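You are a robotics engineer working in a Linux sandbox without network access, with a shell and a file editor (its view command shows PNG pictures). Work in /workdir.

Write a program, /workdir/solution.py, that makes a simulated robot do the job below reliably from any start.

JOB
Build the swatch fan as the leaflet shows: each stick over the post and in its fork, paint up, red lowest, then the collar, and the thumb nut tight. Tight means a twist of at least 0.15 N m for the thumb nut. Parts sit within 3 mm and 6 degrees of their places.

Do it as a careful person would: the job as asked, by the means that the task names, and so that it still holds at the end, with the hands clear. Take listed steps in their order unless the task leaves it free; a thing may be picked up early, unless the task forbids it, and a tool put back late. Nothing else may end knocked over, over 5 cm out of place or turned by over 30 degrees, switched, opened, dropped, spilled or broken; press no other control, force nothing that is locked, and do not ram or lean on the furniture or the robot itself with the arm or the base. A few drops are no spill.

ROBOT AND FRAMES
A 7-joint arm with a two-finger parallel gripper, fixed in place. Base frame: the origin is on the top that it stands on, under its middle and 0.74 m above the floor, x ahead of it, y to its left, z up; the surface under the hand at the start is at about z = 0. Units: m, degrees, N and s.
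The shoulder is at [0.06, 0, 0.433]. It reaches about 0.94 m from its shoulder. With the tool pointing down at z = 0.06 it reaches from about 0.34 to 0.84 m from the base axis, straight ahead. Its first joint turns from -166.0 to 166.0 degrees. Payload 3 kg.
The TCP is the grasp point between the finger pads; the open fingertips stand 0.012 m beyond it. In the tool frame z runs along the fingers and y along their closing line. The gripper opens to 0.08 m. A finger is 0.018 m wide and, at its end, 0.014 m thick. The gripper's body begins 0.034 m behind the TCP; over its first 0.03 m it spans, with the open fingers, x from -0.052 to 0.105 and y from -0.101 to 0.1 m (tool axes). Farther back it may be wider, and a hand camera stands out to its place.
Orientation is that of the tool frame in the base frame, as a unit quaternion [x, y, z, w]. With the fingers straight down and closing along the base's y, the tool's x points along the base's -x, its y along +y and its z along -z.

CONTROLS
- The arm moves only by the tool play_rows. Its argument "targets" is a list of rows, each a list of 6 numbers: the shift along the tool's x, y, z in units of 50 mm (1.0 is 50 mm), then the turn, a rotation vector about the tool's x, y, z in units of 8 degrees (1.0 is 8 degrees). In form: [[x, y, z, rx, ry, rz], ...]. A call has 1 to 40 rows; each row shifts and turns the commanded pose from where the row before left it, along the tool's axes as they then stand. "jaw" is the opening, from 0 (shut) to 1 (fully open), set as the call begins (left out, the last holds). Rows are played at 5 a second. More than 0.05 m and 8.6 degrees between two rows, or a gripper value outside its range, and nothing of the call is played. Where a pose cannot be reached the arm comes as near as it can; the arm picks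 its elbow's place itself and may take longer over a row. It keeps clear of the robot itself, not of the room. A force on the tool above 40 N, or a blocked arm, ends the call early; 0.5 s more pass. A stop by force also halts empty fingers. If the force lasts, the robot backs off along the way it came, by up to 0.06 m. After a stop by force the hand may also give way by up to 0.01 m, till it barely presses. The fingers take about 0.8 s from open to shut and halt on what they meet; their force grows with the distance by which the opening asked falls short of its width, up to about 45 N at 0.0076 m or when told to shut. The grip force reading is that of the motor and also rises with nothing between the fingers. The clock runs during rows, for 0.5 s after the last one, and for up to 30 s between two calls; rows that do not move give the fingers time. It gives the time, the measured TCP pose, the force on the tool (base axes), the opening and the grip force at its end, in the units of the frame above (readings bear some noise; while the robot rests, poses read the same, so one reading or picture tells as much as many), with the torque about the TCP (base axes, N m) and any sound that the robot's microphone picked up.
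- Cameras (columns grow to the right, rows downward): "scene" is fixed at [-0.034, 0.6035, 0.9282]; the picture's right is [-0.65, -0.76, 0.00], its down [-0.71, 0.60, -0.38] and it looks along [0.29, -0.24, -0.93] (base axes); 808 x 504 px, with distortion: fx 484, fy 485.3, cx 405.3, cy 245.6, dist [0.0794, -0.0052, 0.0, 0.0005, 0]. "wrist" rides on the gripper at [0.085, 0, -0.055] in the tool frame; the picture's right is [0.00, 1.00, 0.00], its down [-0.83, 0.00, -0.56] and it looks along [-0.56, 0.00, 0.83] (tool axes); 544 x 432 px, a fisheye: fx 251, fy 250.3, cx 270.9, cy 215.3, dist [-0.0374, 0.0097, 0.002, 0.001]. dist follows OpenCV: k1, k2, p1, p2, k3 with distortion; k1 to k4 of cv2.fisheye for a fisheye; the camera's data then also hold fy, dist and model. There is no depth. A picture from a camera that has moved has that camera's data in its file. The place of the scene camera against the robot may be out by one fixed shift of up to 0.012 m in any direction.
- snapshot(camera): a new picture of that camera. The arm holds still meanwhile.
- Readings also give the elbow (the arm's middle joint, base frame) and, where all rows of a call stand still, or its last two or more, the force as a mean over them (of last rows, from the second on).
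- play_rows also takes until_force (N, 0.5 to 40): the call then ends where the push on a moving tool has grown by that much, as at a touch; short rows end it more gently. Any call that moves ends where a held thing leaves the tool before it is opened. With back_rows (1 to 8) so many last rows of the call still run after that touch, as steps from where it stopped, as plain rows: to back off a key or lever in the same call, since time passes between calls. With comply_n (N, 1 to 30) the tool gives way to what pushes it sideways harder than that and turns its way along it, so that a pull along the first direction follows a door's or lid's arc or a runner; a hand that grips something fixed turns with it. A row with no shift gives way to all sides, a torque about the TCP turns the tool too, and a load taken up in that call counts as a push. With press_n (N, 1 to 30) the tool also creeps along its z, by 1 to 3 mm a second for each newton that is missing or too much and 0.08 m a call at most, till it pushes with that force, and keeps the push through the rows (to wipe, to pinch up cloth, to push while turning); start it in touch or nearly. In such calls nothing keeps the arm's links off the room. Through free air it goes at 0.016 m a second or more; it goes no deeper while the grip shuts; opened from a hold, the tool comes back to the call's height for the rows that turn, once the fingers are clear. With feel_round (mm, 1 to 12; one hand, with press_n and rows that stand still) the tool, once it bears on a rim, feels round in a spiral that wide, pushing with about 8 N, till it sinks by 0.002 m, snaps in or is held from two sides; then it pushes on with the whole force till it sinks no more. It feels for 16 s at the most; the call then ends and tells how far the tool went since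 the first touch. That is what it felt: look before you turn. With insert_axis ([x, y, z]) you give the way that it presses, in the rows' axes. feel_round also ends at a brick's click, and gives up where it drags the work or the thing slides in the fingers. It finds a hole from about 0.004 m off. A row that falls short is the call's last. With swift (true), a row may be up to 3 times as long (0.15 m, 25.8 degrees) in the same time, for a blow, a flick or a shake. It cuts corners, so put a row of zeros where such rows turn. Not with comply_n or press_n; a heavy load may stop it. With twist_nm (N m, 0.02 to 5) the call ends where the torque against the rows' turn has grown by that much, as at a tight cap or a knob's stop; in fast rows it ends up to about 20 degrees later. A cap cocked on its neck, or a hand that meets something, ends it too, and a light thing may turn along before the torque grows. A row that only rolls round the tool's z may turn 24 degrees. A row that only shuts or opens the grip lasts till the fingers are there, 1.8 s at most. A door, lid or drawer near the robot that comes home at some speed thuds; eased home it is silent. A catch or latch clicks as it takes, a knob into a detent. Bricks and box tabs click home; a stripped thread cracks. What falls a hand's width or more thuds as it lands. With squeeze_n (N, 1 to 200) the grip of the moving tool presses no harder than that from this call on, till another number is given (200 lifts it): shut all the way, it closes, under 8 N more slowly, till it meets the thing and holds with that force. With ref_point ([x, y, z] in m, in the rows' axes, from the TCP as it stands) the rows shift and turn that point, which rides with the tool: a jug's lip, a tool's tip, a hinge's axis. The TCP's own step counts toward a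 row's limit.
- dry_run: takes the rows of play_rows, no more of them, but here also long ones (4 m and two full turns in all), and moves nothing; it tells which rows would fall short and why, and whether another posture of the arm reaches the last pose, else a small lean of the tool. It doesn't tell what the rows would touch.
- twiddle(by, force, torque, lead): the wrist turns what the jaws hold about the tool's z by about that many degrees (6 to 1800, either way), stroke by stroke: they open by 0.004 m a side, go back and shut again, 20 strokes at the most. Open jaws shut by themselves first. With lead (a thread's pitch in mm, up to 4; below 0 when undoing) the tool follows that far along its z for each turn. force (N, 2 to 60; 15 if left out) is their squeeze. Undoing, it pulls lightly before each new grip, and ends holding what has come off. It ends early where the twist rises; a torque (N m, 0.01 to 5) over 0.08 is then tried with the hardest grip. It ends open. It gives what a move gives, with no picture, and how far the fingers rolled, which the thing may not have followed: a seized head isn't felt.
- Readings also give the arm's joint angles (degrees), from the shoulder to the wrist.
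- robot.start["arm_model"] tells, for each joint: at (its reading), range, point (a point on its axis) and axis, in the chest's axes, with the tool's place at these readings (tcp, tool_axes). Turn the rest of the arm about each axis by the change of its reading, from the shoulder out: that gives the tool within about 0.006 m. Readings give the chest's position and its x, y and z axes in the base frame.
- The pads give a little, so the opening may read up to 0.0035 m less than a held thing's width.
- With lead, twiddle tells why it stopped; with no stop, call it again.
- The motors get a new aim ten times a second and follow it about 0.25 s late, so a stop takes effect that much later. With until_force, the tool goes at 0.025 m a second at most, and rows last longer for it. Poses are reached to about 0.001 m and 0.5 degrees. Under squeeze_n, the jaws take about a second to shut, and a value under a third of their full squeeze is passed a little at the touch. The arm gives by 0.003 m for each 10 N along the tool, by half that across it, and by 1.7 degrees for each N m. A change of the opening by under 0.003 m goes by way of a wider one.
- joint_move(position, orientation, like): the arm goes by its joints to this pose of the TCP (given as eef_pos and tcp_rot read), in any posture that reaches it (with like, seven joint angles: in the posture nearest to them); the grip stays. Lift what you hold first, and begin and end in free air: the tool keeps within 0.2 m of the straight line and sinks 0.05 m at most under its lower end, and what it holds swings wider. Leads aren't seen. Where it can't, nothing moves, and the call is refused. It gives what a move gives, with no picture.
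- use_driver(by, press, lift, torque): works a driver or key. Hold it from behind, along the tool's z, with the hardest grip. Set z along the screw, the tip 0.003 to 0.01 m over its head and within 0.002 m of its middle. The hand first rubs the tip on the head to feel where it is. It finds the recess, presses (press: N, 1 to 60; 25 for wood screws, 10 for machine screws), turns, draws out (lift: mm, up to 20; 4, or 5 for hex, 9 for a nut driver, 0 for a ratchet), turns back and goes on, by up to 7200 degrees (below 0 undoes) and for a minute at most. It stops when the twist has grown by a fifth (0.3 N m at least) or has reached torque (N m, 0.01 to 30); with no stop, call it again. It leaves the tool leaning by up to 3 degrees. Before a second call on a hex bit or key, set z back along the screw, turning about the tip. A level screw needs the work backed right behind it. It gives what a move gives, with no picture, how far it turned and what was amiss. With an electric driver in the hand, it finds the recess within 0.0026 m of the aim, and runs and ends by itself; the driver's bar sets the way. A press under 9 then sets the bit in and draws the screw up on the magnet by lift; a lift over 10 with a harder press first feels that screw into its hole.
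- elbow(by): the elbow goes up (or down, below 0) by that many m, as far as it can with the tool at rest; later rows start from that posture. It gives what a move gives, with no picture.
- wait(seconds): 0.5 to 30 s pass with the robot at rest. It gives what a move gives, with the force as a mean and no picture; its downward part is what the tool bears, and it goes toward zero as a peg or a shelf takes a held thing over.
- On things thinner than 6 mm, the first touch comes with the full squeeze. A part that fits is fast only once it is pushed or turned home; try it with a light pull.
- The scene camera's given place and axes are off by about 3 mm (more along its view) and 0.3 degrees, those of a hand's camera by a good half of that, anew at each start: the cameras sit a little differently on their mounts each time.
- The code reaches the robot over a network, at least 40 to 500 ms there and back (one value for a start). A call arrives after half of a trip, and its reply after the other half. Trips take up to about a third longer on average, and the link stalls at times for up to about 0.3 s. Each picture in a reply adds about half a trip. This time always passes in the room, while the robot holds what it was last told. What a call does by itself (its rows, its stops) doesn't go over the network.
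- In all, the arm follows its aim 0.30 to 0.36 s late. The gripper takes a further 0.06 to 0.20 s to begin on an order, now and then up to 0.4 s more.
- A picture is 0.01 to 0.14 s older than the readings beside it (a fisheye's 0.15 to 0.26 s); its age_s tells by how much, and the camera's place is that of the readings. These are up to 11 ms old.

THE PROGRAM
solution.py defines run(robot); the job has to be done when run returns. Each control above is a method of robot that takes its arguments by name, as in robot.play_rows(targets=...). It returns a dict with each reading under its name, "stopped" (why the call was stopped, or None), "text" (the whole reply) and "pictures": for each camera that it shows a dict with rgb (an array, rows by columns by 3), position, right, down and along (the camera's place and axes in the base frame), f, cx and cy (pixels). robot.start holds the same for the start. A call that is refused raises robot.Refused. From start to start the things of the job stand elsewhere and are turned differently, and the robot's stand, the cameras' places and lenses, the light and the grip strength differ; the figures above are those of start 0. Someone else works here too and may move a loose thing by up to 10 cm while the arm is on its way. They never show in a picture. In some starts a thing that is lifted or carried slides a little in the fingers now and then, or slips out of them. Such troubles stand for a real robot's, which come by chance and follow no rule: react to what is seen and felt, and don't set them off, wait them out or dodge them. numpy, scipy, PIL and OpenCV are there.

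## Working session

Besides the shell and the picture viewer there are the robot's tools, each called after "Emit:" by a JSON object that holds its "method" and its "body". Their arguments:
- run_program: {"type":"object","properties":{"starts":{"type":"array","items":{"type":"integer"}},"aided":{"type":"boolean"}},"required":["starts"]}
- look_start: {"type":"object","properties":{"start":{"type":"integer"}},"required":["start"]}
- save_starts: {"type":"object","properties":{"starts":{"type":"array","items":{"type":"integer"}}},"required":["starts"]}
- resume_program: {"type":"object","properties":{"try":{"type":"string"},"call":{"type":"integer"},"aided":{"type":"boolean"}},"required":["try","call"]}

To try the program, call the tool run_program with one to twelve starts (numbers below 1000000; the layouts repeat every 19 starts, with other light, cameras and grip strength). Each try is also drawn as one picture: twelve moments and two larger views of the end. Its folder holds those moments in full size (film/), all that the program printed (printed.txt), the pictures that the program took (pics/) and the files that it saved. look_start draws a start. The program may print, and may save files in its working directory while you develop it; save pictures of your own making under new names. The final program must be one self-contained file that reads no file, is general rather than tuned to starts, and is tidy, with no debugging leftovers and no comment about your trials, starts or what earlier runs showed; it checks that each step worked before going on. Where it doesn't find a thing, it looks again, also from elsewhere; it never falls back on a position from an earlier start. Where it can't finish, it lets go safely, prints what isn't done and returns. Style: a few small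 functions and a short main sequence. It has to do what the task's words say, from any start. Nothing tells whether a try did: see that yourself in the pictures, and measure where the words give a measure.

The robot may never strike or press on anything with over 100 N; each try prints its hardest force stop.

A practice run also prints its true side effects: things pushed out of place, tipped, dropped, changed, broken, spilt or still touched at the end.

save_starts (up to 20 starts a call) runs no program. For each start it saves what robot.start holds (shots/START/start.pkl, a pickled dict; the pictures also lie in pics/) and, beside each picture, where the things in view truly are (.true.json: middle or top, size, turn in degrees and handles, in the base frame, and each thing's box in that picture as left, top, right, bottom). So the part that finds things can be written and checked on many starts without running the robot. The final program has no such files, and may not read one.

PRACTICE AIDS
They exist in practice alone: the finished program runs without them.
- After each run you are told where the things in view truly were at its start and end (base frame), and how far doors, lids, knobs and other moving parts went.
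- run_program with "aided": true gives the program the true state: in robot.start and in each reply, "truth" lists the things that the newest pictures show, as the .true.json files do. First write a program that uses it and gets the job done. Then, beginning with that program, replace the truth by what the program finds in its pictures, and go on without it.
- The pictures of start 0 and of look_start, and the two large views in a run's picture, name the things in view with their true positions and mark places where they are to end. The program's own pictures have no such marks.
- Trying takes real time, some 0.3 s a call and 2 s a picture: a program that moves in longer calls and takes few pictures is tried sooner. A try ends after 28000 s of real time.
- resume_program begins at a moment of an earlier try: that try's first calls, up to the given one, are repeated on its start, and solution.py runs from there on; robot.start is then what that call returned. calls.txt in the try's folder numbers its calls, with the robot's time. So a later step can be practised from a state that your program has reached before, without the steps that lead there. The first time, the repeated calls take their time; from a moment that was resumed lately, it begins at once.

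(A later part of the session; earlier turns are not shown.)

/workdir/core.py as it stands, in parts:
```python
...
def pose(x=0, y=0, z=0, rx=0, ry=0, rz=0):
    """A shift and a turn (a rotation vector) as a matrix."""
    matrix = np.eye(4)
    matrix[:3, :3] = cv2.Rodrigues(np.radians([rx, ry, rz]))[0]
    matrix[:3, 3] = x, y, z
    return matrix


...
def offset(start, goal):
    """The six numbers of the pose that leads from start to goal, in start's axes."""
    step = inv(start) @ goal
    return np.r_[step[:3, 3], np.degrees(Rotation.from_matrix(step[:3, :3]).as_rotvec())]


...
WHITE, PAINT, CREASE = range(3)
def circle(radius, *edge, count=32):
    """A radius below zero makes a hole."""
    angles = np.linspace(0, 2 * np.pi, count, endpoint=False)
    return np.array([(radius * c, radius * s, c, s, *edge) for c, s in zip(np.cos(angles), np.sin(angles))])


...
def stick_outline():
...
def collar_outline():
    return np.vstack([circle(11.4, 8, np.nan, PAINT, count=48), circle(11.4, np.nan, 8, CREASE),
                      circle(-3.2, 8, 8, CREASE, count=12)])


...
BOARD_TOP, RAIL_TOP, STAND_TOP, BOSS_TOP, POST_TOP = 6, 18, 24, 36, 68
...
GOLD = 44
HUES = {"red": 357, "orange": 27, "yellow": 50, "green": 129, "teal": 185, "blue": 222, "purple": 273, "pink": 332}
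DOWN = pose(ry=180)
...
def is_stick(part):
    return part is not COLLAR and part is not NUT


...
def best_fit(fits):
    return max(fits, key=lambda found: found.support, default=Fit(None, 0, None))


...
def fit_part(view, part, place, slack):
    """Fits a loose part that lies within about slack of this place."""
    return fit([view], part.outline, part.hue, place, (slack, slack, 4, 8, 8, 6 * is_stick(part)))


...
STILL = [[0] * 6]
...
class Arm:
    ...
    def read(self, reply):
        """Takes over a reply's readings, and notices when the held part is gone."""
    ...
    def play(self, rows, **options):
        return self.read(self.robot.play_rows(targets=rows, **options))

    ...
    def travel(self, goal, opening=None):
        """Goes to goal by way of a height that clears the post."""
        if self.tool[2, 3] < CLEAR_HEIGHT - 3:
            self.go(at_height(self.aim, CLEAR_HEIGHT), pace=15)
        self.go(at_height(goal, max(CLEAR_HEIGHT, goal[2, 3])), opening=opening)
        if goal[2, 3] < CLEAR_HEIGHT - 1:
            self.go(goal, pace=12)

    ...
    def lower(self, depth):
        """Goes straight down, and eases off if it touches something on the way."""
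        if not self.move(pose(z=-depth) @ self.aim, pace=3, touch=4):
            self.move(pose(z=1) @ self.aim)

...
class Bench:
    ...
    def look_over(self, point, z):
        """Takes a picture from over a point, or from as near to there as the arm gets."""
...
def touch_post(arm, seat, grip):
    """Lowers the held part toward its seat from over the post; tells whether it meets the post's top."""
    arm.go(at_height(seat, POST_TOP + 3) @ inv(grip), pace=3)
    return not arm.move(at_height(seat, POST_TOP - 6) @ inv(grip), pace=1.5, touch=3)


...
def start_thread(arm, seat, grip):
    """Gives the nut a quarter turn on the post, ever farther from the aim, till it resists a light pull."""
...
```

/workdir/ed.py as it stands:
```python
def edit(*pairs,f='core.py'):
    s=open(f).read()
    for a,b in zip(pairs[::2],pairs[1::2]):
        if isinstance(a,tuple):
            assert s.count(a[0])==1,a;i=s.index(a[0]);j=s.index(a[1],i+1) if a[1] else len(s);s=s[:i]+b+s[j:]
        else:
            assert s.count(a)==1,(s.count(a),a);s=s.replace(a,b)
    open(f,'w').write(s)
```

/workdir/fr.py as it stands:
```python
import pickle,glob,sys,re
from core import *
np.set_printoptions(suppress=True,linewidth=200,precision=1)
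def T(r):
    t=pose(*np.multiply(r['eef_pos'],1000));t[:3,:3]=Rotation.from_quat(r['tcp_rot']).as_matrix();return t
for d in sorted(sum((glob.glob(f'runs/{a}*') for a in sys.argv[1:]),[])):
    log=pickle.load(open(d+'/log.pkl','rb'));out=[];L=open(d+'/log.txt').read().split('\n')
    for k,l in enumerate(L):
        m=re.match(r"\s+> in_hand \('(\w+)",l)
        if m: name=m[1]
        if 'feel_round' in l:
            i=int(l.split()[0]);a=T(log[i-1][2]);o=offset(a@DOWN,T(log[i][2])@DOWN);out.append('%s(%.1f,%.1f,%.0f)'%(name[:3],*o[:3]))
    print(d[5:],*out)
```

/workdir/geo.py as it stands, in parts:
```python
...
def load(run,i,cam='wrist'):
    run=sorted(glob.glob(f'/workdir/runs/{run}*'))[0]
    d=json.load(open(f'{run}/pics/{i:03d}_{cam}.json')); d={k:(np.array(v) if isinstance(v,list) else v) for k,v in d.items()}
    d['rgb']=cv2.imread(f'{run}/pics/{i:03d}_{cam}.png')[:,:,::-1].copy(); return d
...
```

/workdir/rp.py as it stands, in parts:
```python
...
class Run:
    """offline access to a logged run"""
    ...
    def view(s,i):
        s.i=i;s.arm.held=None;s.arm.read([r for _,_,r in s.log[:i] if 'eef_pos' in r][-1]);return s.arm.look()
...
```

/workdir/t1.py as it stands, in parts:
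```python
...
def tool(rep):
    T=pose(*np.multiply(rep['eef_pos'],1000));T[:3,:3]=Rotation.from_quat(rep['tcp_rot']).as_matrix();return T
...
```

```bash
cd /workdir && python3 - <<'E'
from ed import edit
edit(
('# seat: its place','PARTS = STICKS'),
'''# seat: its place in the stand's frame; hold: the TCP's height over its underside in a good grip;
# proof: the share of its outline that has to show before it counts as found
Part = namedtuple("Part", "name hue outline width height seat hold proof")
STICKS = [Part(f"{colour} stick", hue, stick_outline(), width=12, height=2.4,
               seat=pose(z=BOSS_TOP + 2.4 * k, rz=70 - 20 * k), hold=9.2, proof=0.55)
          for k, (colour, hue) in enumerate(HUES.items())]
COLLAR = Part("collar", GOLD, collar_outline(), width=22, height=8, seat=pose(z=55.2), hold=13.5, proof=0.8)
NUT = Part("thumb nut", 342, circle(13.25, 15.7, 0, PAINT, count=64), width=26, height=17,
           seat=pose(z=66), hold=16, proof=0.7)
''',
'if found.support < (0.55 if is_stick(part) else 0.8):','if found.support < part.proof:')
E
python3 mk.py 019_start1009 9
```

```text
runs/019_start1009 230
```

Emit:
{"method": "resume_program", "body": {"try": "018_start1009", "call": 279}}

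```text
start 1009: the program ran to its end; ended at 710 s after 66 calls; force stops 0; side effects: none; picture: runs/020_start1009/film.png
truly, at the start (base frame, m): red swatch stick middle [0.243, -0.276, 0.021], turned 180.0 degrees; orange swatch stick middle [0.691, -0.276, 0.021], turned 180.0 degrees; yellow swatch stick middle [0.335, -0.276, 0.021], turned 180.0 degrees; green swatch stick middle [0.783, -0.276, 0.021], turned 180.0 degrees; teal swatch stick middle [0.197, -0.276, 0.021], turned 180.0 degrees; blue swatch stick middle [0.645, -0.276, 0.021], turned 180.0 degrees; purple swatch stick middle [0.737, -0.276, 0.021], turned 180.0 degrees; pink swatch stick middle [0.289, -0.276, 0.021], turned 180.0 degrees; gold collar middle [0.25, -0.191, 0.01], turned -33.0 degrees; thumb nut middle [0.372, -0.106, 0.014], turned 144.0 degrees; pink towel middle [0.021, -0.312, 0.027], its own corners [[0.113, -0.26, 0.003], [0.018, -0.349, 0.003], [-0.066, -0.232, 0.006], [0.134, -0.368, 0.003]], 21% lying open; leaflet middle [0.424, -0.539, 0.133], turned 178.0 degrees
truly, at the end (base frame, m): red swatch stick middle [0.549, -0.289, 0.039], turned -111.0 degrees; orange swatch stick middle [0.538, -0.308, 0.041], turned -131.0 degrees; yellow swatch stick middle [0.522, -0.321, 0.044], turned -151.0 degrees; green swatch stick middle [0.502, -0.328, 0.046], turned -171.0 degrees; teal swatch stick middle [0.481, -0.328, 0.048], turned 169.0 degrees; blue swatch stick middle [0.461, -0.32, 0.051], turned 149.0 degrees; purple swatch stick middle [0.445, -0.306, 0.053], turned 129.0 degrees; pink swatch stick middle [0.434, -0.287, 0.056], turned 109.0 degrees; gold collar middle [0.492, -0.267, 0.06], turned -25.0 degrees; thumb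 nut middle [0.491, -0.268, 0.072], turned 171.0 degrees; swatch stand middle [0.491, -0.308, 0.037], turned 179.0 degrees; black work board middle [0.49, -0.265, 0.009], turned 180.0 degrees; leaflet middle [0.424, -0.539, 0.133], turned 178.0 degrees
calls 67 time 709.6
```

```bash
cd /workdir && cat > dr.py <<'E'
import glob,re,sys,numpy as np
np.set_printoptions(suppress=True,linewidth=200,precision=1,floatmode='fixed',sign=' ')
A=[]
for d in sum((sorted(glob.glob(f'runs/{a}*')) for a in sys.argv[1:]),[]):
    T=open(d+'/log.txt').read()
    c=np.array(re.search(r"> calibrate \('\[([^]]*)\]",T)[1].split(),float)[[0,1]]
    S=[(m[1],np.array(m[2].split(),float)[[0,1]]) for m in re.finditer(r"seat_error \('(\w+)[^']*', '\[[^N\]]*\]', 'stand', '\[([^]]*)\]",T)]
    first=lambda n:[s for k,s in S if k==n][0]
    N=[s for k,s in S if k=='thumb']
    if len(N)<2: continue
    H=[np.array(m[1].split(),float) for m in re.finditer(r"in_hand \('thumb nut', '\[([^]]*)\]",T)][-2:]
    x=np.r_[first('pink')-c,first('collar')-first('pink'),N[-2]-first('collar'),N[-1]-N[-2],N[-1]-c,H[0][[0,2,4]],H[1][[0,2]]];A.append(x)
    print(d[5:8],d[14:].ljust(4),x[:10],x[10:],T.count('comply'))
A=np.array(A);print('sticks collar start tighten total');print(A.mean(0));print(A.std(0))
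E
python3 dr.py 013 017 019; python3 fr.py 017 | tail -15
```

```text
013 22   [ 0.0  0.1  0.6 -0.2 -0.2 -0.1 -0.1 -0.5  0.3 -0.7] [ -0.4 -16.0   1.9   0.1 -16.4] 1
013 24   [ 0.0 -0.1  0.8 -0.3  0.1  0.6 -0.0 -0.4  0.9 -0.2] [ -0.2 -16.8  -0.3   0.5 -17.1] 1
013 26   [-0.4 -0.2  0.8 -0.3 -0.3 -0.1  0.0 -0.1  0.1 -0.7] [ -0.8 -16.1   2.4   0.2 -16.5] 1
013 27   [-0.5 -0.5  0.9 -0.3 -0.3  0.0  0.2  0.1  0.3 -0.7] [  0.5 -15.2   1.0   0.8 -15.6] 1
013 29   [-0.1  0.1  0.8 -0.1 -0.1  0.0 -1.8 -1.1 -1.2 -1.1] [ -1.6 -14.6   2.7  -0.4 -15.0] 2
013 30   [ 0.1 -0.4  0.6  0.4 -0.2 -0.9 -0.2 -0.3  0.3 -1.2] [ -0.5 -15.8   0.9   2.0 -17.3] 1
013 32   [-0.2 -0.1  0.8  0.1 -0.4 -0.7 -0.3 -0.7 -0.1 -1.4] [ -0.0 -16.1   0.1   0.4 -16.4] 1
013 33   [ 0.0  0.2  0.7 -0.6 -0.1 -0.5 -0.2 -0.2  0.4 -1.1] [  0.9 -16.1  -0.7   1.6 -16.5] 1
013 34   [-0.1  0.0  0.7  0.0  0.1 -0.1  0.0 -0.1  0.7 -0.2] [  0.4 -15.0  -1.2   1.5 -16.0] 1
013 35   [-0.2 -0.2  1.0 -0.2 -0.1  0.4 -0.4 -1.1  0.3 -1.1] [ -1.5 -16.1  -0.3  -0.8 -16.5] 1
013 36   [-0.3  0.1  0.7 -0.5 -0.2 -0.1  0.1  0.1  0.3 -0.4] [ -1.2 -16.5   1.5   2.5 -17.3] 1
013 37   [ 0.0  0.3  0.6 -0.2  0.2 -0.3 -0.3 -0.4  0.5 -0.6] [  0.2 -16.5  -0.6   0.7 -16.8] 1
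017 38   [ 0.1  0.0  0.5 -0.2  0.7  1.0  0.0  0.2  1.3  1.0] [  0.9 -15.3   0.5   1.7 -15.4] 1
017 39   [-0.1  0.2  0.6 -0.2 -1.3 -1.4 -0.2 -0.5 -1.0 -1.9] [ -0.5 -15.6  -0.5   0.4 -15.9] 1
017 40   [ 0.2 -0.1  0.7  0.0 -0.4 -0.8 -0.2 -0.4  0.3 -1.3] [ -1.6 -16.1   0.3  -1.2 -16.2] 1
017 41   [-0.1  0.0  0.4 -0.4  0.2  0.3 -0.8  0.2 -0.3  0.1] [  1.1 -17.3   0.2   1.6 -17.4] 1
017 45   [ 0.4 -0.2  0.3  0.2 -0.5  0.5 -1.0 -0.1 -0.8  0.4] [  1.2 -16.2  -1.0   1.9 -16.3] 1
017 47   [-0.2  0.0  0.7 -0.1  0.4 -0.8 -0.3 -0.3  0.6 -1.2] [ -0.4 -15.4   1.2  -0.0 -15.6] 1
017 52   [-0.1  0.2  0.5 -0.1  0.8  0.0  0.0 -0.2  1.2 -0.1] [  0.5 -15.5   0.1   0.9 -15.6] 1
017 55   [-0.1  0.3  0.5 -2.5 -0.9 -2.0 -0.4 -0.2 -0.9 -4.4] [ -0.4 -15.1   0.2  -0.2 -15.3] 1
017 57   [-0.3 -0.2 -1.1 -0.7 -0.4  0.1 -0.2 -0.1 -2.0 -0.9] [ -0.2 -15.7  -1.1   0.7 -15.8] 1
017 60   [ 0.1  0.0  0.7 -0.1 -0.3 -0.8  0.1 -0.4  0.6 -1.3] [ -0.6 -15.9   0.1  -0.4 -16.0] 1
017 79   [-0.1 -0.2  1.0 -0.1 -0.5 -0.5 -0.1 -0.2  0.3 -1.0] [  0.2 -16.2  -1.1   0.7 -16.4] 1
017 98   [-0.2  0.0  1.0  0.2 -0.3  1.0  0.0  0.3  0.5  1.5] [  1.0 -16.1  -1.5   2.3 -16.4] 1
019 1008 [-0.8 -0.8  0.3 -0.2 -0.8 -1.2  0.0 -0.1 -1.3 -2.3] [  0.4 -15.8  -0.6   0.9 -16.0] 1
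019 1009 [-0.1  0.0  0.5  0.1  0.1 -0.1 -0.8 -0.2 -0.3 -0.2] [  1.9 -15.9   0.9   2.6 -16.1] 11
sticks collar start tighten total
[ -0.1  -0.1   0.6  -0.2  -0.2  -0.3  -0.3  -0.3   0.0  -0.8  -0.0 -15.9   0.2   0.8 -16.2]
[ 0.2  0.2  0.4  0.5  0.4  0.7  0.4  0.3  0.8  1.1  0.9  0.6  1.1  1.0  0.6]
017_start38 red(0.1,-0.5,-21) ora(-1.2,1.4,-26) yel(-2.9,-0.1,-24) gre(-2.6,-0.5,-21) blu(-0.8,0.5,-14) pur(0.2,-0.4,-13)
017_start39 red(0.0,0.1,-30) gre(-0.5,-0.6,-20) blu(-1.3,-0.1,-11) pur(-1.3,0.4,-8) pin(-0.1,0.2,-8) col(-0.3,-0.2,-8)
017_start40 ora(-2.7,0.9,-26) gre(-0.4,-0.1,-21) tea(-2.0,-0.9,-19) blu(-0.8,0.5,-12) pur(-2.1,-0.5,-14) pin(-1.4,0.5,-11)
017_start41 gre(-0.4,1.7,-14) pin(0.5,0.9,-11)
017_start45 ora(-0.9,-0.3,-24) gre(1.9,-0.1,-20) pur(0.4,0.8,-13) pin(-0.6,1.6,-12) col(1.0,-0.3,-13)
017_start47 red(1.8,-0.1,-31) tea(-1.4,-0.4,-20) blu(-0.4,-0.8,-16) pur(-0.6,-1.1,-14) pin(-0.0,-1.4,-11)
017_start52 ora(-0.8,-0.0,-22) gre(-0.9,-0.2,-16) tea(-0.2,0.6,-17) pin(0.5,-0.8,-10)
017_start55 yel(-1.0,0.1,-24) tea(-1.9,-0.4,-20) blu(-0.1,-0.2,-15) pur(0.0,-1.3,-8) pin(-0.5,-1.3,-12) col(-0.9,-1.9,-12)
017_start57 yel(-0.9,0.4,-23) tea(-0.2,-0.6,-19) pin(-0.4,0.8,-12) col(-2.3,-1.0,-11)
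017_start60 red(-1.8,0.0,-30) ora(0.0,0.1,-26) yel(-0.6,0.2,-22) gre(-0.7,-1.1,-22) tea(-0.6,-0.3,-17) blu(-0.8,-1.2,-16) pur(-0.4,-1.7,-10) pin(-0.5,-1.1,-12) col(0.0,-0.9,-12)
017_start79 yel(-0.1,0.0,-24) gre(-0.7,2.2,-22) blu(-1.2,-0.1,-17) pur(-1.4,-0.9,-13) pin(-1.9,1.8,-11) col(-2.7,0.8,-13)
017_start98 ora(-1.7,0.5,-20) blu(1.7,-0.7,-16) pur(0.1,-0.4,-14) pin(3.2,0.6,-10)
```

```bash
cd /workdir && for s in 55 57; do grep -v dry_run runs/017_start$s/log.txt | grep -A4 "in_hand ('collar" | tail -5 | cut -c1-330; done; cat > /tmp/s.py <<'E'
    print(arm.tool[:3,3])
    for n in (4,4,8):
        r=arm.play(STILL*8,press_n=n,comply_n=1);print(arm.tool[:3,3],r['contact_force'],r['stopped'])
E
python3 mk.py 017_start55 8 /tmp/s.py 245
```

```text
   > in_hand ('collar', '[ -1.1  -1.5 -14.1  -0.1   1.4   0. ]')
   > track_stand (np.True_, np.float64(0.63), '[-0.9  1.5 -0.2]')
244 put_on_post/slip_over/touch_post play 4  t=361 [539.7 154.   84.7] F [0.7, 0.0, 0.5] w 19.3  
245 put_on_post/slip_over/touch_post play 12 {'until_force': 3} t=362 [539.2 154.4  81.5] F [0.3, 0.6, 0.5] w 19.3 stopped in row 5: the force on the tool changed by as much as was aske 
246 put_on_post/slip_over play 5 {'press_n': 3, 'feel_round': 2.5} t=376 [537.5 153.5  69.4] F [-0.1, -0.8, 0.4] w 19.3 stopped in row 5: it sank and bears again, or is held from two sides;   the tool went since the first touch=[-0.0019, -0.001, -0.0002]
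   > in_hand ('collar', '[ -0.2  -0.1 -13.1  -0.4   1.1   0.3]')
   > track_stand (np.True_, np.float64(0.62), '[ 4.5 -0.2 -0.1]')
229 put_on_post/slip_over/touch_post play 5  t=375 [269.8 440.4  84.2] F [-0.8, -0.9, -0.1] w 20.2  
230 put_on_post/slip_over/touch_post play 13 {'until_force': 3} t=377 [269.7 440.6  80.3] F [-0.5, 0.6, 0.1] w 20.5 stopped in row 6: the force on the tool changed by as much as was aske 
231 put_on_post/slip_over play 5 {'press_n': 3, 'feel_round': 2.5} t=392 [267.6 439.7  69.2] F [0.2, -0.2, 0.7] w 20.5 stopped in row 5: it sank and bears again, or is held from two sides;   the tool went since the first touch=[-0.0022, -0.0006, -0.0001]
runs/017_start55 245
```

Emit:
{"method": "resume_program", "body": {"try": "017_start55", "call": 245}}

```text
start 55: the program ran to its end; ended at 370 s after 4 calls; force stops 0; side effects: fan collar is still touched; picture: runs/021_start55/film.png
truly, at the start (base frame, m): red swatch stick middle [0.367, -0.023, 0.021], turned -135.0 degrees; orange swatch stick middle [0.684, 0.293, 0.021], turned -135.0 degrees; yellow swatch stick middle [0.432, 0.042, 0.021], turned -135.0 degrees; green swatch stick middle [0.749, 0.359, 0.021], turned -135.0 degrees; teal swatch stick middle [0.334, -0.056, 0.021], turned -135.0 degrees; blue swatch stick middle [0.651, 0.261, 0.021], turned -135.0 degrees; purple swatch stick middle [0.716, 0.326, 0.021], turned -135.0 degrees; pink swatch stick middle [0.4, 0.009, 0.021], turned -135.0 degrees; gold collar middle [0.48, -0.054, 0.01], turned 170.0 degrees; thumb nut middle [0.53, 0.31, 0.015], turned 139.0 degrees; black work board middle [0.534, 0.159, 0.009], turned -135.0 degrees; swatch stand middle [0.566, 0.127, 0.037], turned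 -135.0 degrees; leaflet middle [0.746, -0.021, 0.133], turned -136.0 degrees
truly, at the end (base frame, m): red swatch stick middle [0.593, 0.182, 0.038], turned -65.0 degrees; orange swatch stick middle [0.598, 0.161, 0.041], turned -85.0 degrees; yellow swatch stick middle [0.597, 0.139, 0.043], turned -105.0 degrees; green swatch stick middle [0.588, 0.12, 0.046], turned -124.0 degrees; teal swatch stick middle [0.573, 0.106, 0.048], turned -145.0 degrees; blue swatch stick middle [0.553, 0.096, 0.05], turned -165.0 degrees; purple swatch stick middle [0.532, 0.094, 0.053], turned 175.0 degrees; pink swatch stick middle [0.512, 0.1, 0.055], turned 155.0 degrees; gold collar middle [0.538, 0.156, 0.059], turned 156.0 degrees; thumb nut middle [0.53, 0.31, 0.015], turned 139.0 degrees; swatch stand middle [0.566, 0.127, 0.037], turned -135.0 degrees; black work board middle [0.534, 0.159, 0.009], turned -135.0 degrees; leaflet middle [0.746, -0.021, 0.133], turned -136.0 degrees
[539.5 154.3  81.2]
[539.3 154.6  69.6] [0.2, -0.3, 0.1] None
[539.1 154.6  69.5] [-1.1, -0.4, 2.5] None
[539.2 154.7  69.5] [0.3, 1.1, 7.5] None
calls 5 time 369.5
```

```bash
cd /workdir && python3 - <<'E'
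from ed import edit
edit(
('def slip_over(','def start_thread('),
'''def slip_over(arm, part, seat, grip):
    """Slides a part down the post, feeling for the hole if need be; tells whether it went on."""
    stuck = touch_post(arm, seat, grip)
    if stuck and part is COLLAR:
        arm.play(STILL * 8, press_n=4, comply_n=1)
        stuck = (arm.tool @ grip)[2, 3] > POST_TOP - 4
    if stuck:
        arm.play(STILL * 5, press_n=3, feel_round=2.5)
    height = (arm.tool @ grip)[2, 3]
    if height < POST_TOP - 4:
        arm.lower(height - seat[2, 3])
    return height < POST_TOP - 4


''',
'''        if (start_thread if part is NUT else slip_over)(bench.arm, seat, grip):
''','''        if start_thread(bench.arm, seat, grip) if part is NUT else slip_over(bench.arm, part, seat, grip):
''')
E
awk 'length>120{print FILENAME": "FNR": "length}' core.py; cat core.py tail.py > solution.py
```

```text
(no output)
```

Emit:
{"method": "run_program", "body": {"starts": [2014,2016,2021,2030,2032,2035,2020,2023]}}

```text
start 2014: the program ran to its end; ended at 598 s after 324 calls; force stops 0; side effects: none; picture: runs/022_start2014/film.png
truly, at the start (base frame, m): red swatch stick middle [0.276, 0.193, 0.021], turned -90.0 degrees; orange swatch stick middle [0.276, 0.641, 0.021], turned -90.0 degrees; yellow swatch stick middle [0.276, 0.285, 0.021], turned -90.0 degrees; green swatch stick middle [0.276, 0.733, 0.021], turned -90.0 degrees; teal swatch stick middle [0.276, 0.147, 0.021], turned -90.0 degrees; blue swatch stick middle [0.276, 0.595, 0.021], turned -90.0 degrees; purple swatch stick middle [0.276, 0.687, 0.021], turned -90.0 degrees; pink swatch stick middle [0.276, 0.239, 0.021], turned -90.0 degrees; gold collar middle [0.142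, 0.637, 0.01], turned -76.0 degrees; thumb nut middle [0.104, 0.369, 0.013], turned -5.0 degrees; leaflet middle [0.539, 0.405, 0.133], turned -89.0 degrees; pink towel middle [0.312, -0.029, 0.027], its own corners [[0.26, 0.063, 0.003], [0.349, -0.032, 0.003], [0.232, -0.116, 0.006], [0.368, 0.084, 0.003]], 21% lying open; swatch stand middle [0.31, 0.44, 0.037], turned -90.0 degrees
truly, at the end (base frame, m): red swatch stick middle [0.291, 0.497, 0.039], turned -20.0 degrees; orange swatch stick middle [0.309, 0.486, 0.041], turned -39.0 degrees; yellow swatch stick middle [0.323, 0.47, 0.044], turned -59.0 degrees; green swatch stick middle [0.329, 0.45, 0.046], turned -80.0 degrees; teal swatch stick middle [0.33, 0.429, 0.048], turned -100.0 degrees; blue swatch stick middle [0.323, 0.409, 0.051], turned -120.0 degrees; purple swatch stick middle [0.31, 0.393, 0.053], turned -140.0 degrees; pink swatch stick middle [0.291, 0.382, 0.056], turned -160.0 degrees; thumb nut middle [0.27, 0.439, 0.072], turned 0.0 degrees; swatch stand middle [0.31, 0.439, 0.037], turned -90.0 degrees; black work board middle [0.265, 0.44, 0.009], turned -90.0 degrees; leaflet middle [0.539, 0.405, 0.133], turned -89.0 degrees
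The fan is built and the thumb nut is tight.
calls 325 time 597.9

start 2016: the program ran to its end; ended at 434 s after 242 calls; force stops 0; side effects: none; picture: runs/022_start2016/film.png
truly, at the start (base frame, m): red swatch stick middle [0.243, -0.276, 0.021], turned 180.0 degrees; orange swatch stick middle [0.691, -0.276, 0.021], turned 180.0 degrees; yellow swatch stick middle [0.335, -0.276, 0.021], turned 180.0 degrees; green swatch stick middle [0.783, -0.276, 0.021], turned 180.0 degrees; teal swatch stick middle [0.197, -0.276, 0.021], turned 180.0 degrees; blue swatch stick middle [0.645, -0.276, 0.021], turned 180.0 degrees; purple swatch stick middle [0.737, -0.276, 0.021], turned 180.0 degrees; pink swatch stick middle [0.289, -0.276, 0.021], turned 180.0 degrees; gold collar middle [0.25, -0.191, 0.01], turned -33.0 degrees; thumb nut middle [0.372, -0.106, 0.014], turned 144.0 degrees; black work board middle [0.49, -0.265, 0.009], turned -180.0 degrees; swatch stand middle [0.49, -0.31, 0.037], turned 180.0 degrees
truly, at the end (base frame, m): red swatch stick middle [0.547, -0.29, 0.038], turned -110.0 degrees; orange swatch stick middle [0.537, -0.309, 0.041], turned -130.0 degrees; yellow swatch stick middle [0.521, -0.322, 0.043], turned -150.0 degrees; green swatch stick middle [0.5, -0.33, 0.046], turned -170.0 degrees; teal swatch stick middle [0.479, -0.329, 0.048], turned 170.0 degrees; blue swatch stick middle [0.46, -0.322, 0.05], turned 150.0 degrees; purple swatch stick middle [0.443, -0.308, 0.053], turned 130.0 degrees; pink swatch stick middle [0.433, -0.29, 0.055], turned 110.0 degrees; gold collar middle [0.491, -0.269, 0.059], turned -6.0 degrees; thumb nut middle [0.372, -0.106, 0.014], turned 144.0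 degrees; black work board middle [0.49, -0.265, 0.009], turned -180.0 degrees; swatch stand middle [0.49, -0.309, 0.037], turned -180.0 degrees; leaflet middle [0.424, -0.539, 0.133], turned 178.0 degrees
thumb nut: it is no longer where it was; trying again
Stopped: the arm did not get through. Not done: thumb nut, tightening, final check.
calls 243 time 433.6

start 2021: the program ran to its end; ended at 561 s after 305 calls; force stops 0; side effects: none; picture: runs/022_start2021/film.png
truly, at the start (base frame, m): red swatch stick middle [0.402, -0.059, 0.021], turned -135.0 degrees; orange swatch stick middle [0.719, 0.258, 0.021], turned -135.0 degrees; yellow swatch stick middle [0.467, 0.006, 0.021], turned -135.0 degrees; green swatch stick middle [0.784, 0.323, 0.021], turned -135.0 degrees; teal swatch stick middle [0.37, -0.091, 0.021], turned -135.0 degrees; blue swatch stick middle [0.687, 0.225, 0.021], turned -135.0 degrees; purple swatch stick middle [0.752, 0.29, 0.021], turned -135.0 degrees; pink swatch stick middle [0.435, -0.026, 0.021], turned -135.0 degrees; gold collar middle [0.404, 0.083, 0.01], turned 151.0 degrees; thumb nut middle [0.476, 0.265, 0.012], turned -151.0 degrees
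truly, at the end (base frame, m): red swatch stick middle [0.627, 0.145, 0.039], turned -64.0 degrees; orange swatch stick middle [0.633, 0.125, 0.041], turned -84.0 degrees; yellow swatch stick middle [0.631, 0.104, 0.044], turned -105.0 degrees; green swatch stick middle [0.622, 0.085, 0.046], turned -125.0 degrees; teal swatch stick middle [0.607, 0.07, 0.048], turned -145.0 degrees; blue swatch stick middle [0.588, 0.06, 0.051], turned -165.0 degrees; purple swatch stick middle [0.567, 0.059, 0.053], turned 175.0 degrees; pink swatch stick middle [0.546, 0.064, 0.056], turned 155.0 degrees; thumb nut middle [0.572, 0.119, 0.072], turned -143.0 degrees; swatch stand middle [0.6, 0.091, 0.037], turned -135.0 degrees; black work board middle [0.569, 0.124, 0.009], turned -135.0 degrees; leaflet middle [0.778, -0.055, 0.133], turned -137.0 degrees
The fan is built and the thumb nut is tight.
calls 306 time 561.4

start 2030: the program ran to its end; ended at 582 s after 306 calls; force stops 0; side effects: none; picture: runs/022_start2030/film.png
truly, at the start (base frame, m): red swatch stick middle [0.402, -0.059, 0.021], turned -135.0 degrees; orange swatch stick middle [0.719, 0.258, 0.021], turned -135.0 degrees; yellow swatch stick middle [0.467, 0.006, 0.021], turned -135.0 degrees; green swatch stick middle [0.784, 0.323, 0.021], turned -135.0 degrees; teal swatch stick middle [0.37, -0.091, 0.021], turned -135.0 degrees; blue swatch stick middle [0.687, 0.225, 0.021], turned -135.0 degrees; purple swatch stick middle [0.752, 0.29, 0.021], turned -135.0 degrees; pink swatch stick middle [0.435, -0.026, 0.021], turned -135.0 degrees; gold collar middle [0.384, 0.043, 0.01], turned 23.0 degrees; thumb nut middle [0.402, 0.168, 0.015], turned 73.0 degrees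; swatch stand middle [0.601, 0.092, 0.037], turned -135.0 degrees; black work board middle [0.569, 0.124, 0.009], turned -135.0 degrees; leaflet middle [0.77, -0.068, 0.133], turned -134.0 degrees
truly, at the end (base frame, m): red swatch stick middle [0.628, 0.146, 0.039], turned -65.0 degrees; orange swatch stick middle [0.634, 0.126, 0.041], turned -85.0 degrees; yellow swatch stick middle [0.632, 0.105, 0.044], turned -105.0 degrees; green swatch stick middle [0.623, 0.085, 0.046], turned -125.0 degrees; teal swatch stick middle [0.607, 0.071, 0.048], turned -145.0 degrees; blue swatch stick middle [0.589, 0.062, 0.051], turned -165.0 degrees; purple swatch stick middle [0.567, 0.06, 0.053], turned 174.0 degrees; pink swatch stick middle [0.547, 0.065, 0.056], turned 154.0 degrees; thumb nut middle [0.573, 0.12, 0.072], turned 87.0 degrees; swatch stand middle [0.601, 0.092, 0.037], turned -135.0 degrees; black work board middle [0.569, 0.124, 0.009], turned -135.0 degrees; leaflet middle [0.77, -0.068, 0.133], turned -134.0 degrees
The fan is built and the thumb nut is tight.
calls 307 time 582.3

start 2032: the program ran to its end; ended at 749 s after 342 calls; force stops 0; side effects: none; picture: runs/022_start2032/film.png
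truly, at the start (base frame, m): red swatch stick middle [0.326, 0.193, 0.021], turned -90.0 degrees; orange swatch stick middle [0.326, 0.641, 0.021], turned -90.0 degrees; yellow swatch stick middle [0.326, 0.285, 0.021], turned -90.0 degrees; green swatch stick middle [0.326, 0.733, 0.021], turned -90.0 degrees; teal swatch stick middle [0.326, 0.147, 0.021], turned -90.0 degrees; blue swatch stick middle [0.326, 0.595, 0.021], turned -90.0 degrees; purple swatch stick middle [0.326, 0.687, 0.021], turned -90.0 degrees; pink swatch stick middle [0.326, 0.239, 0.021], turned -90.0 degrees; gold collar middle [0.235, 0.295, 0.01], turned -20.0 degrees; thumb nut middle [0.167, 0.337, 0.015], turned 126.0 degrees; pink towel middle [0.362, -0.029, 0.027], its own corners [[0.31, 0.063, 0.003], [0.399, -0.032, 0.003], [0.282, -0.116, 0.006], [0.418, 0.084, 0.003]], 21% lying open
truly, at the end (base frame, m): red swatch stick middle [0.34, 0.497, 0.039], turned -20.0 degrees; orange swatch stick middle [0.359, 0.486, 0.041], turned -40.0 degrees; yellow swatch stick middle [0.372, 0.47, 0.044], turned -60.0 degrees; green swatch stick middle [0.379, 0.45, 0.046], turned -80.0 degrees; teal swatch stick middle [0.38, 0.429, 0.048], turned -100.0 degrees; blue swatch stick middle [0.372, 0.409, 0.051], turned -120.0 degrees; purple swatch stick middle [0.358, 0.393, 0.053], turned -141.0 degrees; pink swatch stick middle [0.34, 0.383, 0.056], turned -160.0 degrees; thumb nut middle [0.319, 0.44, 0.072], turned 46.0 degrees; swatch stand middle [0.359, 0.44, 0.037], turned -90.0 degrees; black work board middle [0.315, 0.44, 0.009], turned -90.0 degrees; leaflet middle [0.591, 0.457, 0.133], turned -92.0 degrees
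The fan is built and the thumb nut is tight.
calls 343 time 749.1

start 2035: the program ran to its end; ended at 588 s after 318 calls; force stops 0; side effects: none; picture: runs/022_start2035/film.png
truly, at the start (base frame, m): red swatch stick middle [0.243, -0.276, 0.021], turned 180.0 degrees; orange swatch stick middle [0.691, -0.276, 0.021], turned 180.0 degrees; yellow swatch stick middle [0.335, -0.276, 0.021], turned 180.0 degrees; green swatch stick middle [0.783, -0.276, 0.021], turned 180.0 degrees; teal swatch stick middle [0.197, -0.276, 0.021], turned 180.0 degrees; blue swatch stick middle [0.645, -0.276, 0.021], turned 180.0 degrees; purple swatch stick middle [0.737, -0.276, 0.021], turned 180.0 degrees; pink swatch stick middle [0.289, -0.276, 0.021], turned 180.0 degrees; gold collar middle [0.25, -0.191, 0.01], turned -33.0 degrees; thumb nut middle [0.372, -0.106, 0.014], turned 144.0 degrees; black work board middle [0.49, -0.265, 0.009], turned -180.0 degrees; swatch stand middle [0.49, -0.31, 0.037], turned 180.0 degrees
truly, at the end (base frame, m): red swatch stick middle [0.547, -0.289, 0.039], turned -109.0 degrees; orange swatch stick middle [0.535, -0.308, 0.041], turned -129.0 degrees; yellow swatch stick middle [0.519, -0.322, 0.044], turned -149.0 degrees; green swatch stick middle [0.5, -0.329, 0.046], turned -169.0 degrees; teal swatch stick middle [0.478, -0.329, 0.048], turned 170.0 degrees; blue swatch stick middle [0.458, -0.322, 0.051], turned 150.0 degrees; purple swatch stick middle [0.442, -0.308, 0.053], turned 130.0 degrees; pink swatch stick middle [0.431, -0.29, 0.056], turned 110.0 degrees; thumb nut middle [0.489, -0.269, 0.072], turned 113.0 degrees; swatch stand middle [0.489, -0.309, 0.037], turned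 -180.0 degrees; black work board middle [0.49, -0.265, 0.009], turned 180.0 degrees; leaflet middle [0.424, -0.539, 0.133], turned 178.0 degrees
The fan is built and the thumb nut is tight.
calls 319 time 588.1

start 2020: the program ran to its end; ended at 628 s after 280 calls; force stops 0; side effects: none; picture: runs/022_start2020/film.png
truly, at the start (base frame, m): red swatch stick middle [0.402, -0.059, 0.021], turned -135.0 degrees; orange swatch stick middle [0.719, 0.258, 0.021], turned -135.0 degrees; yellow swatch stick middle [0.467, 0.006, 0.021], turned -135.0 degrees; green swatch stick middle [0.784, 0.323, 0.021], turned -135.0 degrees; teal swatch stick middle [0.37, -0.091, 0.021], turned -135.0 degrees; blue swatch stick middle [0.687, 0.225, 0.021], turned -135.0 degrees; purple swatch stick middle [0.752, 0.29, 0.021], turned -135.0 degrees; pink swatch stick middle [0.435, -0.026, 0.021], turned -135.0 degrees; gold collar middle [0.73, 0.386, 0.01], turned -138.0 degrees; thumb nut middle [0.303, -0.011, 0.015], turned 139.0 degrees; swatch stand middle [0.601, 0.092, 0.037], turned -135.0 degrees; black work board middle [0.569, 0.124, 0.009], turned -135.0 degrees; leaflet middle [0.747, -0.086, 0.133], turned -136.0 degrees
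truly, at the end (base frame, m): red swatch stick middle [0.629, 0.146, 0.039], turned -65.0 degrees; orange swatch stick middle [0.634, 0.126, 0.041], turned -85.0 degrees; yellow swatch stick middle [0.632, 0.105, 0.044], turned -106.0 degrees; green swatch stick middle [0.622, 0.086, 0.046], turned -125.0 degrees; teal swatch stick middle [0.607, 0.071, 0.048], turned -146.0 degrees; blue swatch stick middle [0.588, 0.062, 0.051], turned -165.0 degrees; purple swatch stick middle [0.567, 0.06, 0.053], turned 175.0 degrees; pink swatch stick middle [0.547, 0.066, 0.056], turned 154.0 degrees; thumb nut middle [0.573, 0.121, 0.072], turned 106.0 degrees; swatch stand middle [0.601, 0.092, 0.037], turned -135.0 degrees; black work board middle [0.569, 0.124, 0.009], turned -135.0 degrees; leaflet middle [0.747, -0.086, 0.133], turned -136.0 degrees
The fan is built and the thumb nut is tight.
calls 281 time 628.2

start 2023: the program ran to its end; ended at 676 s after 306 calls; force stops 0; side effects: none; picture: runs/022_start2023/film.png
truly, at the start (base frame, m): red swatch stick middle [0.326, 0.243, 0.021], turned -90.0 degrees; orange swatch stick middle [0.326, 0.691, 0.021], turned -90.0 degrees; yellow swatch stick middle [0.326, 0.335, 0.021], turned -90.0 degrees; green swatch stick middle [0.326, 0.783, 0.021], turned -90.0 degrees; teal swatch stick middle [0.326, 0.197, 0.021], turned -90.0 degrees; blue swatch stick middle [0.326, 0.645, 0.021], turned -90.0 degrees; purple swatch stick middle [0.326, 0.737, 0.021], turned -90.0 degrees; pink swatch stick middle [0.326, 0.289, 0.021], turned -90.0 degrees; gold collar middle [0.134, 0.43, 0.004], turned -21.0 degrees; thumb nut middle [0.219, 0.261, 0.015], turned 75.0 degrees;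 swatch stand middle [0.36, 0.49, 0.037], turned -90.0 degrees; black work board middle [0.315, 0.49, 0.009], turned -90.0 degrees; leaflet middle [0.595, 0.484, 0.133], turned -91.0 degrees
truly, at the end (base frame, m): red swatch stick middle [0.34, 0.547, 0.039], turned -19.0 degrees; orange swatch stick middle [0.358, 0.536, 0.041], turned -40.0 degrees; yellow swatch stick middle [0.372, 0.52, 0.044], turned -60.0 degrees; green swatch stick middle [0.38, 0.5, 0.046], turned -79.0 degrees; teal swatch stick middle [0.38, 0.479, 0.048], turned -100.0 degrees; blue swatch stick middle [0.373, 0.459, 0.051], turned -119.0 degrees; purple swatch stick middle [0.359, 0.442, 0.053], turned -139.0 degrees; pink swatch stick middle [0.341, 0.431, 0.056], turned -159.0 degrees; thumb nut middle [0.32, 0.489, 0.072], turned 57.0 degrees; swatch stand middle [0.36, 0.489, 0.037], turned -89.0 degrees; black work board middle [0.315, 0.49, 0.009], turned -90.0 degrees; leaflet middle [0.595, 0.484, 0.133], turned -91.0 degrees
The fan is built and the thumb nut is tight.
calls 307 time 676.2
```

```bash
cd /workdir && tail -22 runs/022_start2016/log.txt | cut -c1-200; python3 - <<'E'
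import pickle
L=pickle.load(open('runs/022_start2016/log.pkl','rb'))
for i in range(225,len(L)):
    n,k,r=L[i]
    if 'joint angles' in r: print(i,r['joint angles'],r['elbow'])
for i in range(236,len(L)):
    if 'out of reach' in L[i][2]['text'] or L[i][2]['stopped']: print(i,L[i][2]['text'][:900])
E
python3 dr.py 022
```

```text
224 put_on_post/slip_over/touch_post play 12 {'until_force': 3} t=406 [ 490.4 -269.8   75.6] F [-0.1, 0.3, -0.8] w 20.5  
225 put_on_post/slip_over play 5 {'until_force': 4} t=408 [ 490.6 -269.8   69.8] F [-1.2, -1.9, 0.7] w 20.5  
226 install play 3 {'jaw': 0.38} t=410 [ 490.6 -269.8   69.7] F [0.8, -0.2, 0.8] w 30.7  
227 is_seated/seat_error play 4  t=412 [ 491.2 -269.6   90.8] F [0.5, 0.3, -0.4] w 30.7  
228 is_seated/seat_error play 3  t=413 [ 489.6 -269.3  124.5] F [0.2, -0.2, 0.5] w 30.7  
229 is_seated/seat_error snapshot 
   > track_stand (np.True_, np.float64(0.64), '[ 0.2 -0.1  0.2]')
   > seat_error ('collar', '[ 0.1  0.4 -0.4  0.1  0.4 -0.4]', 'stand', '[ 0.2 -0.1  0.   0.   0.   0.2]')
230 pick/approach/find/look_over dry_run 
231 pick/approach/find/look_over play 7 {'jaw': 0.75} t=417 [ 374.6 -142.7  130.5] F [0.5, -0.2, -0.1] w 59.5  
232 pick/approach/find/look_over snapshot 
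233 pick/approach/first_free dry_run 
   > first_free ('thumb nut', 'place', '[-164.1 -117.8    5.9   -1.2   -4.5    0. ]', 'tool', '[-164.7 -117.7   21.9    0.    -0.     0. ]')
234 pick/approach play 4 {'jaw': 0.45} t=420 [ 371.9 -104.8   89.9] F [-0.5, -0.3, 0.0] w 35.5  
235 pick/approach play 6  t=422 [ 371.8 -105.4   51.7] F [0.0, 0.3, -0.2] w 35.5  
236 pick/approach snapshot 
237 let_go play 3 {'jaw': 0.57} t=424 [ 371.8 -105.4   51.8] F [-0.5, 0.6, -0.7] w 45.6  
238 let_go play 7  t=427 [ 372.9 -105.8  118.8] F [0.7, -0.2, 0.1] w 45.6  
239 is_seated/seat_error play 8  t=429 [ 467.2 -228.2  123. ] F [0.8, 0.9, 0.0] w 45.6  SHORT
240 let_go play 3 {'jaw': 0.7} t=431 [ 466.9 -228.   123. ] F [-1.1, 0.6, 0.6] w 55.6  
241 let_go play 3  t=432 [ 467.  -228.1  123. ] F [-0.9, 0.9, -0.6] w 55.6  
242 run play 5  t=434 [ 466.1 -226.8  133.7] F [-0.1, 0.1, 0.0] w 55.6  SHORT
225 [-4.1, 41.3, -21.2, 127.4, 44.6, 18.2, 26.3] [0.3246, -0.0531, 0.6211]
226 [-4.1, 41.3, -21.2, 127.4, 44.6, 18.2, 26.3] [0.3246, -0.0531, 0.6211]
227 [-2.0, 38.3, -23.8, 129.0, 42.5, 20.0, 28.0] [0.3146, -0.0426, 0.6338]
228 [0.3, 33.0, -27.4, 131.4, 39.6, 23.4, 29.9] [0.2931, -0.0354, 0.6553]
231 [5.9, 17.1, -18.3, 159.1, 51.1, 6.9, 27.8] [0.2312, -0.0072, 0.7115]
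234 [-7.7, 25.9, 3.7, 154.4, 73.3, -1.6, 12.5] [0.2693, -0.0238, 0.6785]
235 [-16.8, 36.8, 11.6, 142.2, 104.4, -7.1, -21.9] [0.3078, -0.0576, 0.6387]
237 [-16.7, 36.8, 11.5, 142.3, 104.5, -7.0, -21.9] [0.306, -0.0553, 0.6382]
238 [-50.3, 34.6, 42.9, 142.3, 114.9, -25.2, -39.9] [0.252, -0.1406, 0.6595]
239 [-38.2, 43.3, 13.0, 105.1, 163.5, -32.8, -104.8] [0.2894, -0.1518, 0.6067]
240 [-38.3, 43.2, 13.2, 105.2, 163.3, -32.7, -105.0] [0.2856, -0.1556, 0.6067]
241 [-38.3, 43.2, 13.2, 105.2, 163.3, -32.7, -105.0] [0.2856, -0.1556, 0.6067]
242 [-38.3, 41.5, 13.4, 106.4, 163.1, -32.8, -104.6] [0.2844, -0.1536, 0.6173]
239 time: 429.0
eef_pos: [0.4672, -0.2282, 0.123]
tcp_rot: [0.707, 0.707, 0.002, 0.005]
contact_force: [0.8, 0.9, 0.0]
ft_torque: [0.02, 0.03, -0.01]
width: 0.0456
finger_force: 0.1
joint angles: [-38.2, 43.3, 13.0, 105.1, 163.5, -32.8, -104.8]
elbow: [0.2894, -0.1518, 0.6067]
out of reach, approached as far as the arm can: row 5 (row 5: joint 5, 6 at its end (1 is at the shoulder); short by 0.013 m and 1.0 degrees)
joints allow a turn about the tool's z of: [220.0, -110.0]
chest position: [0.0, 0.0, 0.4332]
chest axes: [[1.0, 0.0, 0.0], [0.0, 1.0, 0.0], [0.0, 0.0, 1.0]]
242 time: 433.6
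eef_pos: [0.4661, -0.2268, 0.1337]
tcp_rot: [0.704, 0.71, 0.001, 0.01]
contact_force: [-0.1, 0.1, 0.0]
ft_torque: [0.05, 0.0, -0.03]
width: 0.0556
finger_force: 0.1
joint angles: [-38.3, 41.5, 13.4, 106.4, 163.1, -32.8, -104.6]
elbow: [0.2844, -0.1536, 0.6173]
out of reach, approached as far as the arm can: row 1 (row 1: joint 5, 6 at its end (1 is at the shoulder); short by 0.022 m and 0.0 degrees)
joints allow a turn about the tool's z of: [220.0, -110.0]
chest position: [0.0, 0.0, 0.4332]
chest axes: [[1.0, 0.0, 0.0], [0.0, 1.0, 0.0], [0.0, 0.0, 1.0]]
022 2014 [ 0.4  0.0  0.1 -0.3  0.0 -0.5  0.0 -0.3  0.5 -1.1] [  0.6 -16.0  -0.3   1.7 -16.2] 3
022 2020 [ 0.1  0.2  0.5 -0.4  0.5  0.3 -0.7 -0.1  0.4  0.0] [  1.4 -15.7  -0.4   1.6 -16.0] 1
022 2021 [-0.1 -0.1  0.7 -0.1  0.1 -1.1 -0.3 -0.4  0.4 -1.7] [ -0.5 -16.6   0.1  -0.0 -16.7] 2
022 2023 [ 0.0 -0.2  0.8  0.0  0.2 -1.1 -0.2 -0.2  0.8 -1.5] [ -0.1 -15.6   1.3   0.1 -15.8] 1
022 2030 [-0.2 -0.1  1.0 -0.1 -0.2  0.2 -0.5  0.0  0.1  0.0] [  0.5 -16.3   0.8  -1.7 -16.9] 2
022 2032 [-0.2  0.2  0.8 -0.1  0.1 -0.2 -0.3 -0.5  0.4 -0.6] [  1.1 -15.5   0.4   1.9 -15.6] 4
022 2035 [ 0.0  0.0  0.9 -0.2 -0.6 -0.9 -0.8 -0.4 -0.5 -1.5] [ -1.3 -17.6   1.6  -0.3 -17.8] 2
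sticks collar start tighten total
[  0.0   0.0   0.7  -0.2   0.0  -0.5  -0.4  -0.3   0.3  -0.9   0.2 -16.2   0.5   0.5 -16.4]
[ 0.2  0.1  0.3  0.1  0.3  0.5  0.3  0.2  0.4  0.7  0.9  0.7  0.7  1.2  0.7]
```

```bash
cd /workdir && cat > /tmp/a.py <<'E'
import sys; sys.path.insert(0,'/workdir')
from rp import *
r=Run('022_start2016');b=r.bench;v=r.view(236);T=b.board@pose(-164.1,-117.8,5.9,-1.2,-4.5,0)
for tip in (0,-22,22):
    print(tip,*['%s %.2f'%(offset(b.board,f.frame)[[0,2,4]].round(),f.support) for f in [fit_part(v,NUT,pose(z=z)@T@pose(-tip/7,ry=tip),1) for z in (0,-6,6)]])
C=pickle.load(open('/tmp/nuts.pkl','rb'));last=None
for n,i,kind,p,v,T,B,true in C:
    if kind=='pre' and true:
        f=best_fit(fit_part(v,NUT,pose(z=z)@last@pose(-tip/7,ry=tip),1) for tip in (0,-22,22) for z in (0,-6,6,-14,14));print(n,i,true,offset(B,f.frame).round(),round(f.support,2))
    last=T
for d in sorted(glob.glob('runs/01[2379]*')+glob.glob('runs/022*')):
    L=pickle.load(open(d+'/log.pkl','rb'));J=[(i,x[2]['joint angles']) for i,x in enumerate(L) if 'joint angles' in x[2]]
    k=max(range(len(J)),key=lambda k:abs(J[k][1][4]))
    if abs(J[k][1][4])>70: print(d[5:8],d[14:],int(d[14:])%19,J[k][0],' '.join('%.0f/%.0f'%(j[4],j[5]) for _,j in J[max(0,k-9):k+5]))
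E
python3 /tmp/a.py; python3 -c "
import pickle;print([(j['range']) for j in pickle.load(open('/workdir/shots/0/start.pkl','rb'))['arm_model']['joints']])" 2>&1 | tail -1
```

```text
0 [-163.    6.    5.] 0.42 [-164.    7.   -8.] 0.45 [-163.    6.    4.] 0.41
-22 [-160.    8.  -33.] 0.94 [-161.    8.  -30.] 0.78 [-159.    8.  -34.] 0.88
22 [-166.    9.   16.] 0.34 [-165.    6.   14.] 0.27 [-167.   11.   19.] 0.38
013_start26 241 16 [-163.   32.    5.   -1.  -27.    0.] 0.91
017_start38 244 22 [-160.  -71.    7.   -1.  -36.   -0.] 0.83
017_start40 240 27 [-158. -119.    8.   -2.  -35.   -0.] 0.92
017_start45 239 16 [-164.   37.    4.   -0.  -27.   -1.] 0.91
017_start57 243 22 [-156.  -71.    6.    1.  -34.    0.] 0.84
019_start1009 238 27 [-158. -117.    8.   -2.  -37.   -0.] 0.94
019_start1009 243 27 [-158. -118.    3.  -13.    2.   -1.] 0.72
013 22 3 119 65/18 65/18 65/18 59/20 56/22 74/12 108/14 117/19 119/20 123/23 123/23 118/19 110/14 59/19
017 40 2 220 58/20 58/20 58/20 54/22 54/23 64/2 115/0 126/7 127/8 129/10 129/10 125/6 114/0 42/20
017 60 3 233 142/-26 141/-26 141/-25 140/-25 140/-25 140/-25 140/-25 141/-27 142/-27 164/-33 163/-32 11/45 -16/50 -16/45
022 2016 2 239 45/18 45/18 42/20 40/23 51/7 73/-2 104/-7 104/-7 115/-25 164/-33 163/-33 163/-33 163/-33
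022 2035 2 221 62/23 62/23 62/23 58/25 57/25 71/4 111/4 123/10 124/11 126/13 126/13 122/9 110/4 46/21
KeyError: 'joints'
```

```bash
cd /workdir && cat > /tmp/s.py <<'E'
    def show(t): print(t,arm.tool[:3,3],arm.joints)
    for _ in range(2):
        r=arm.read(robot.elbow(by=0.1));show('elbow %.1f'%r['time'])
    print(r['text'][:600])
    N=bench.board@pose(-164.7,-117.7,52)@DOWN
    for k in range(2):
        bench.look_over(N[:3,3],130);show('over');arm.travel(N);show('near');arm.travel(bench.stand@pose(z=125)@DOWN);show('stand')
    for x,y in((-20,-293),(-20,293),(-150,-250)):
        arm.travel(bench.board@pose(x,y,52)@DOWN);show('at');arm.travel(bench.stand@pose(z=125)@DOWN);show('stand')
E
python3 mk.py 022_start2016 9 /tmp/s.py 228
```

```text
runs/022_start2016 228
```

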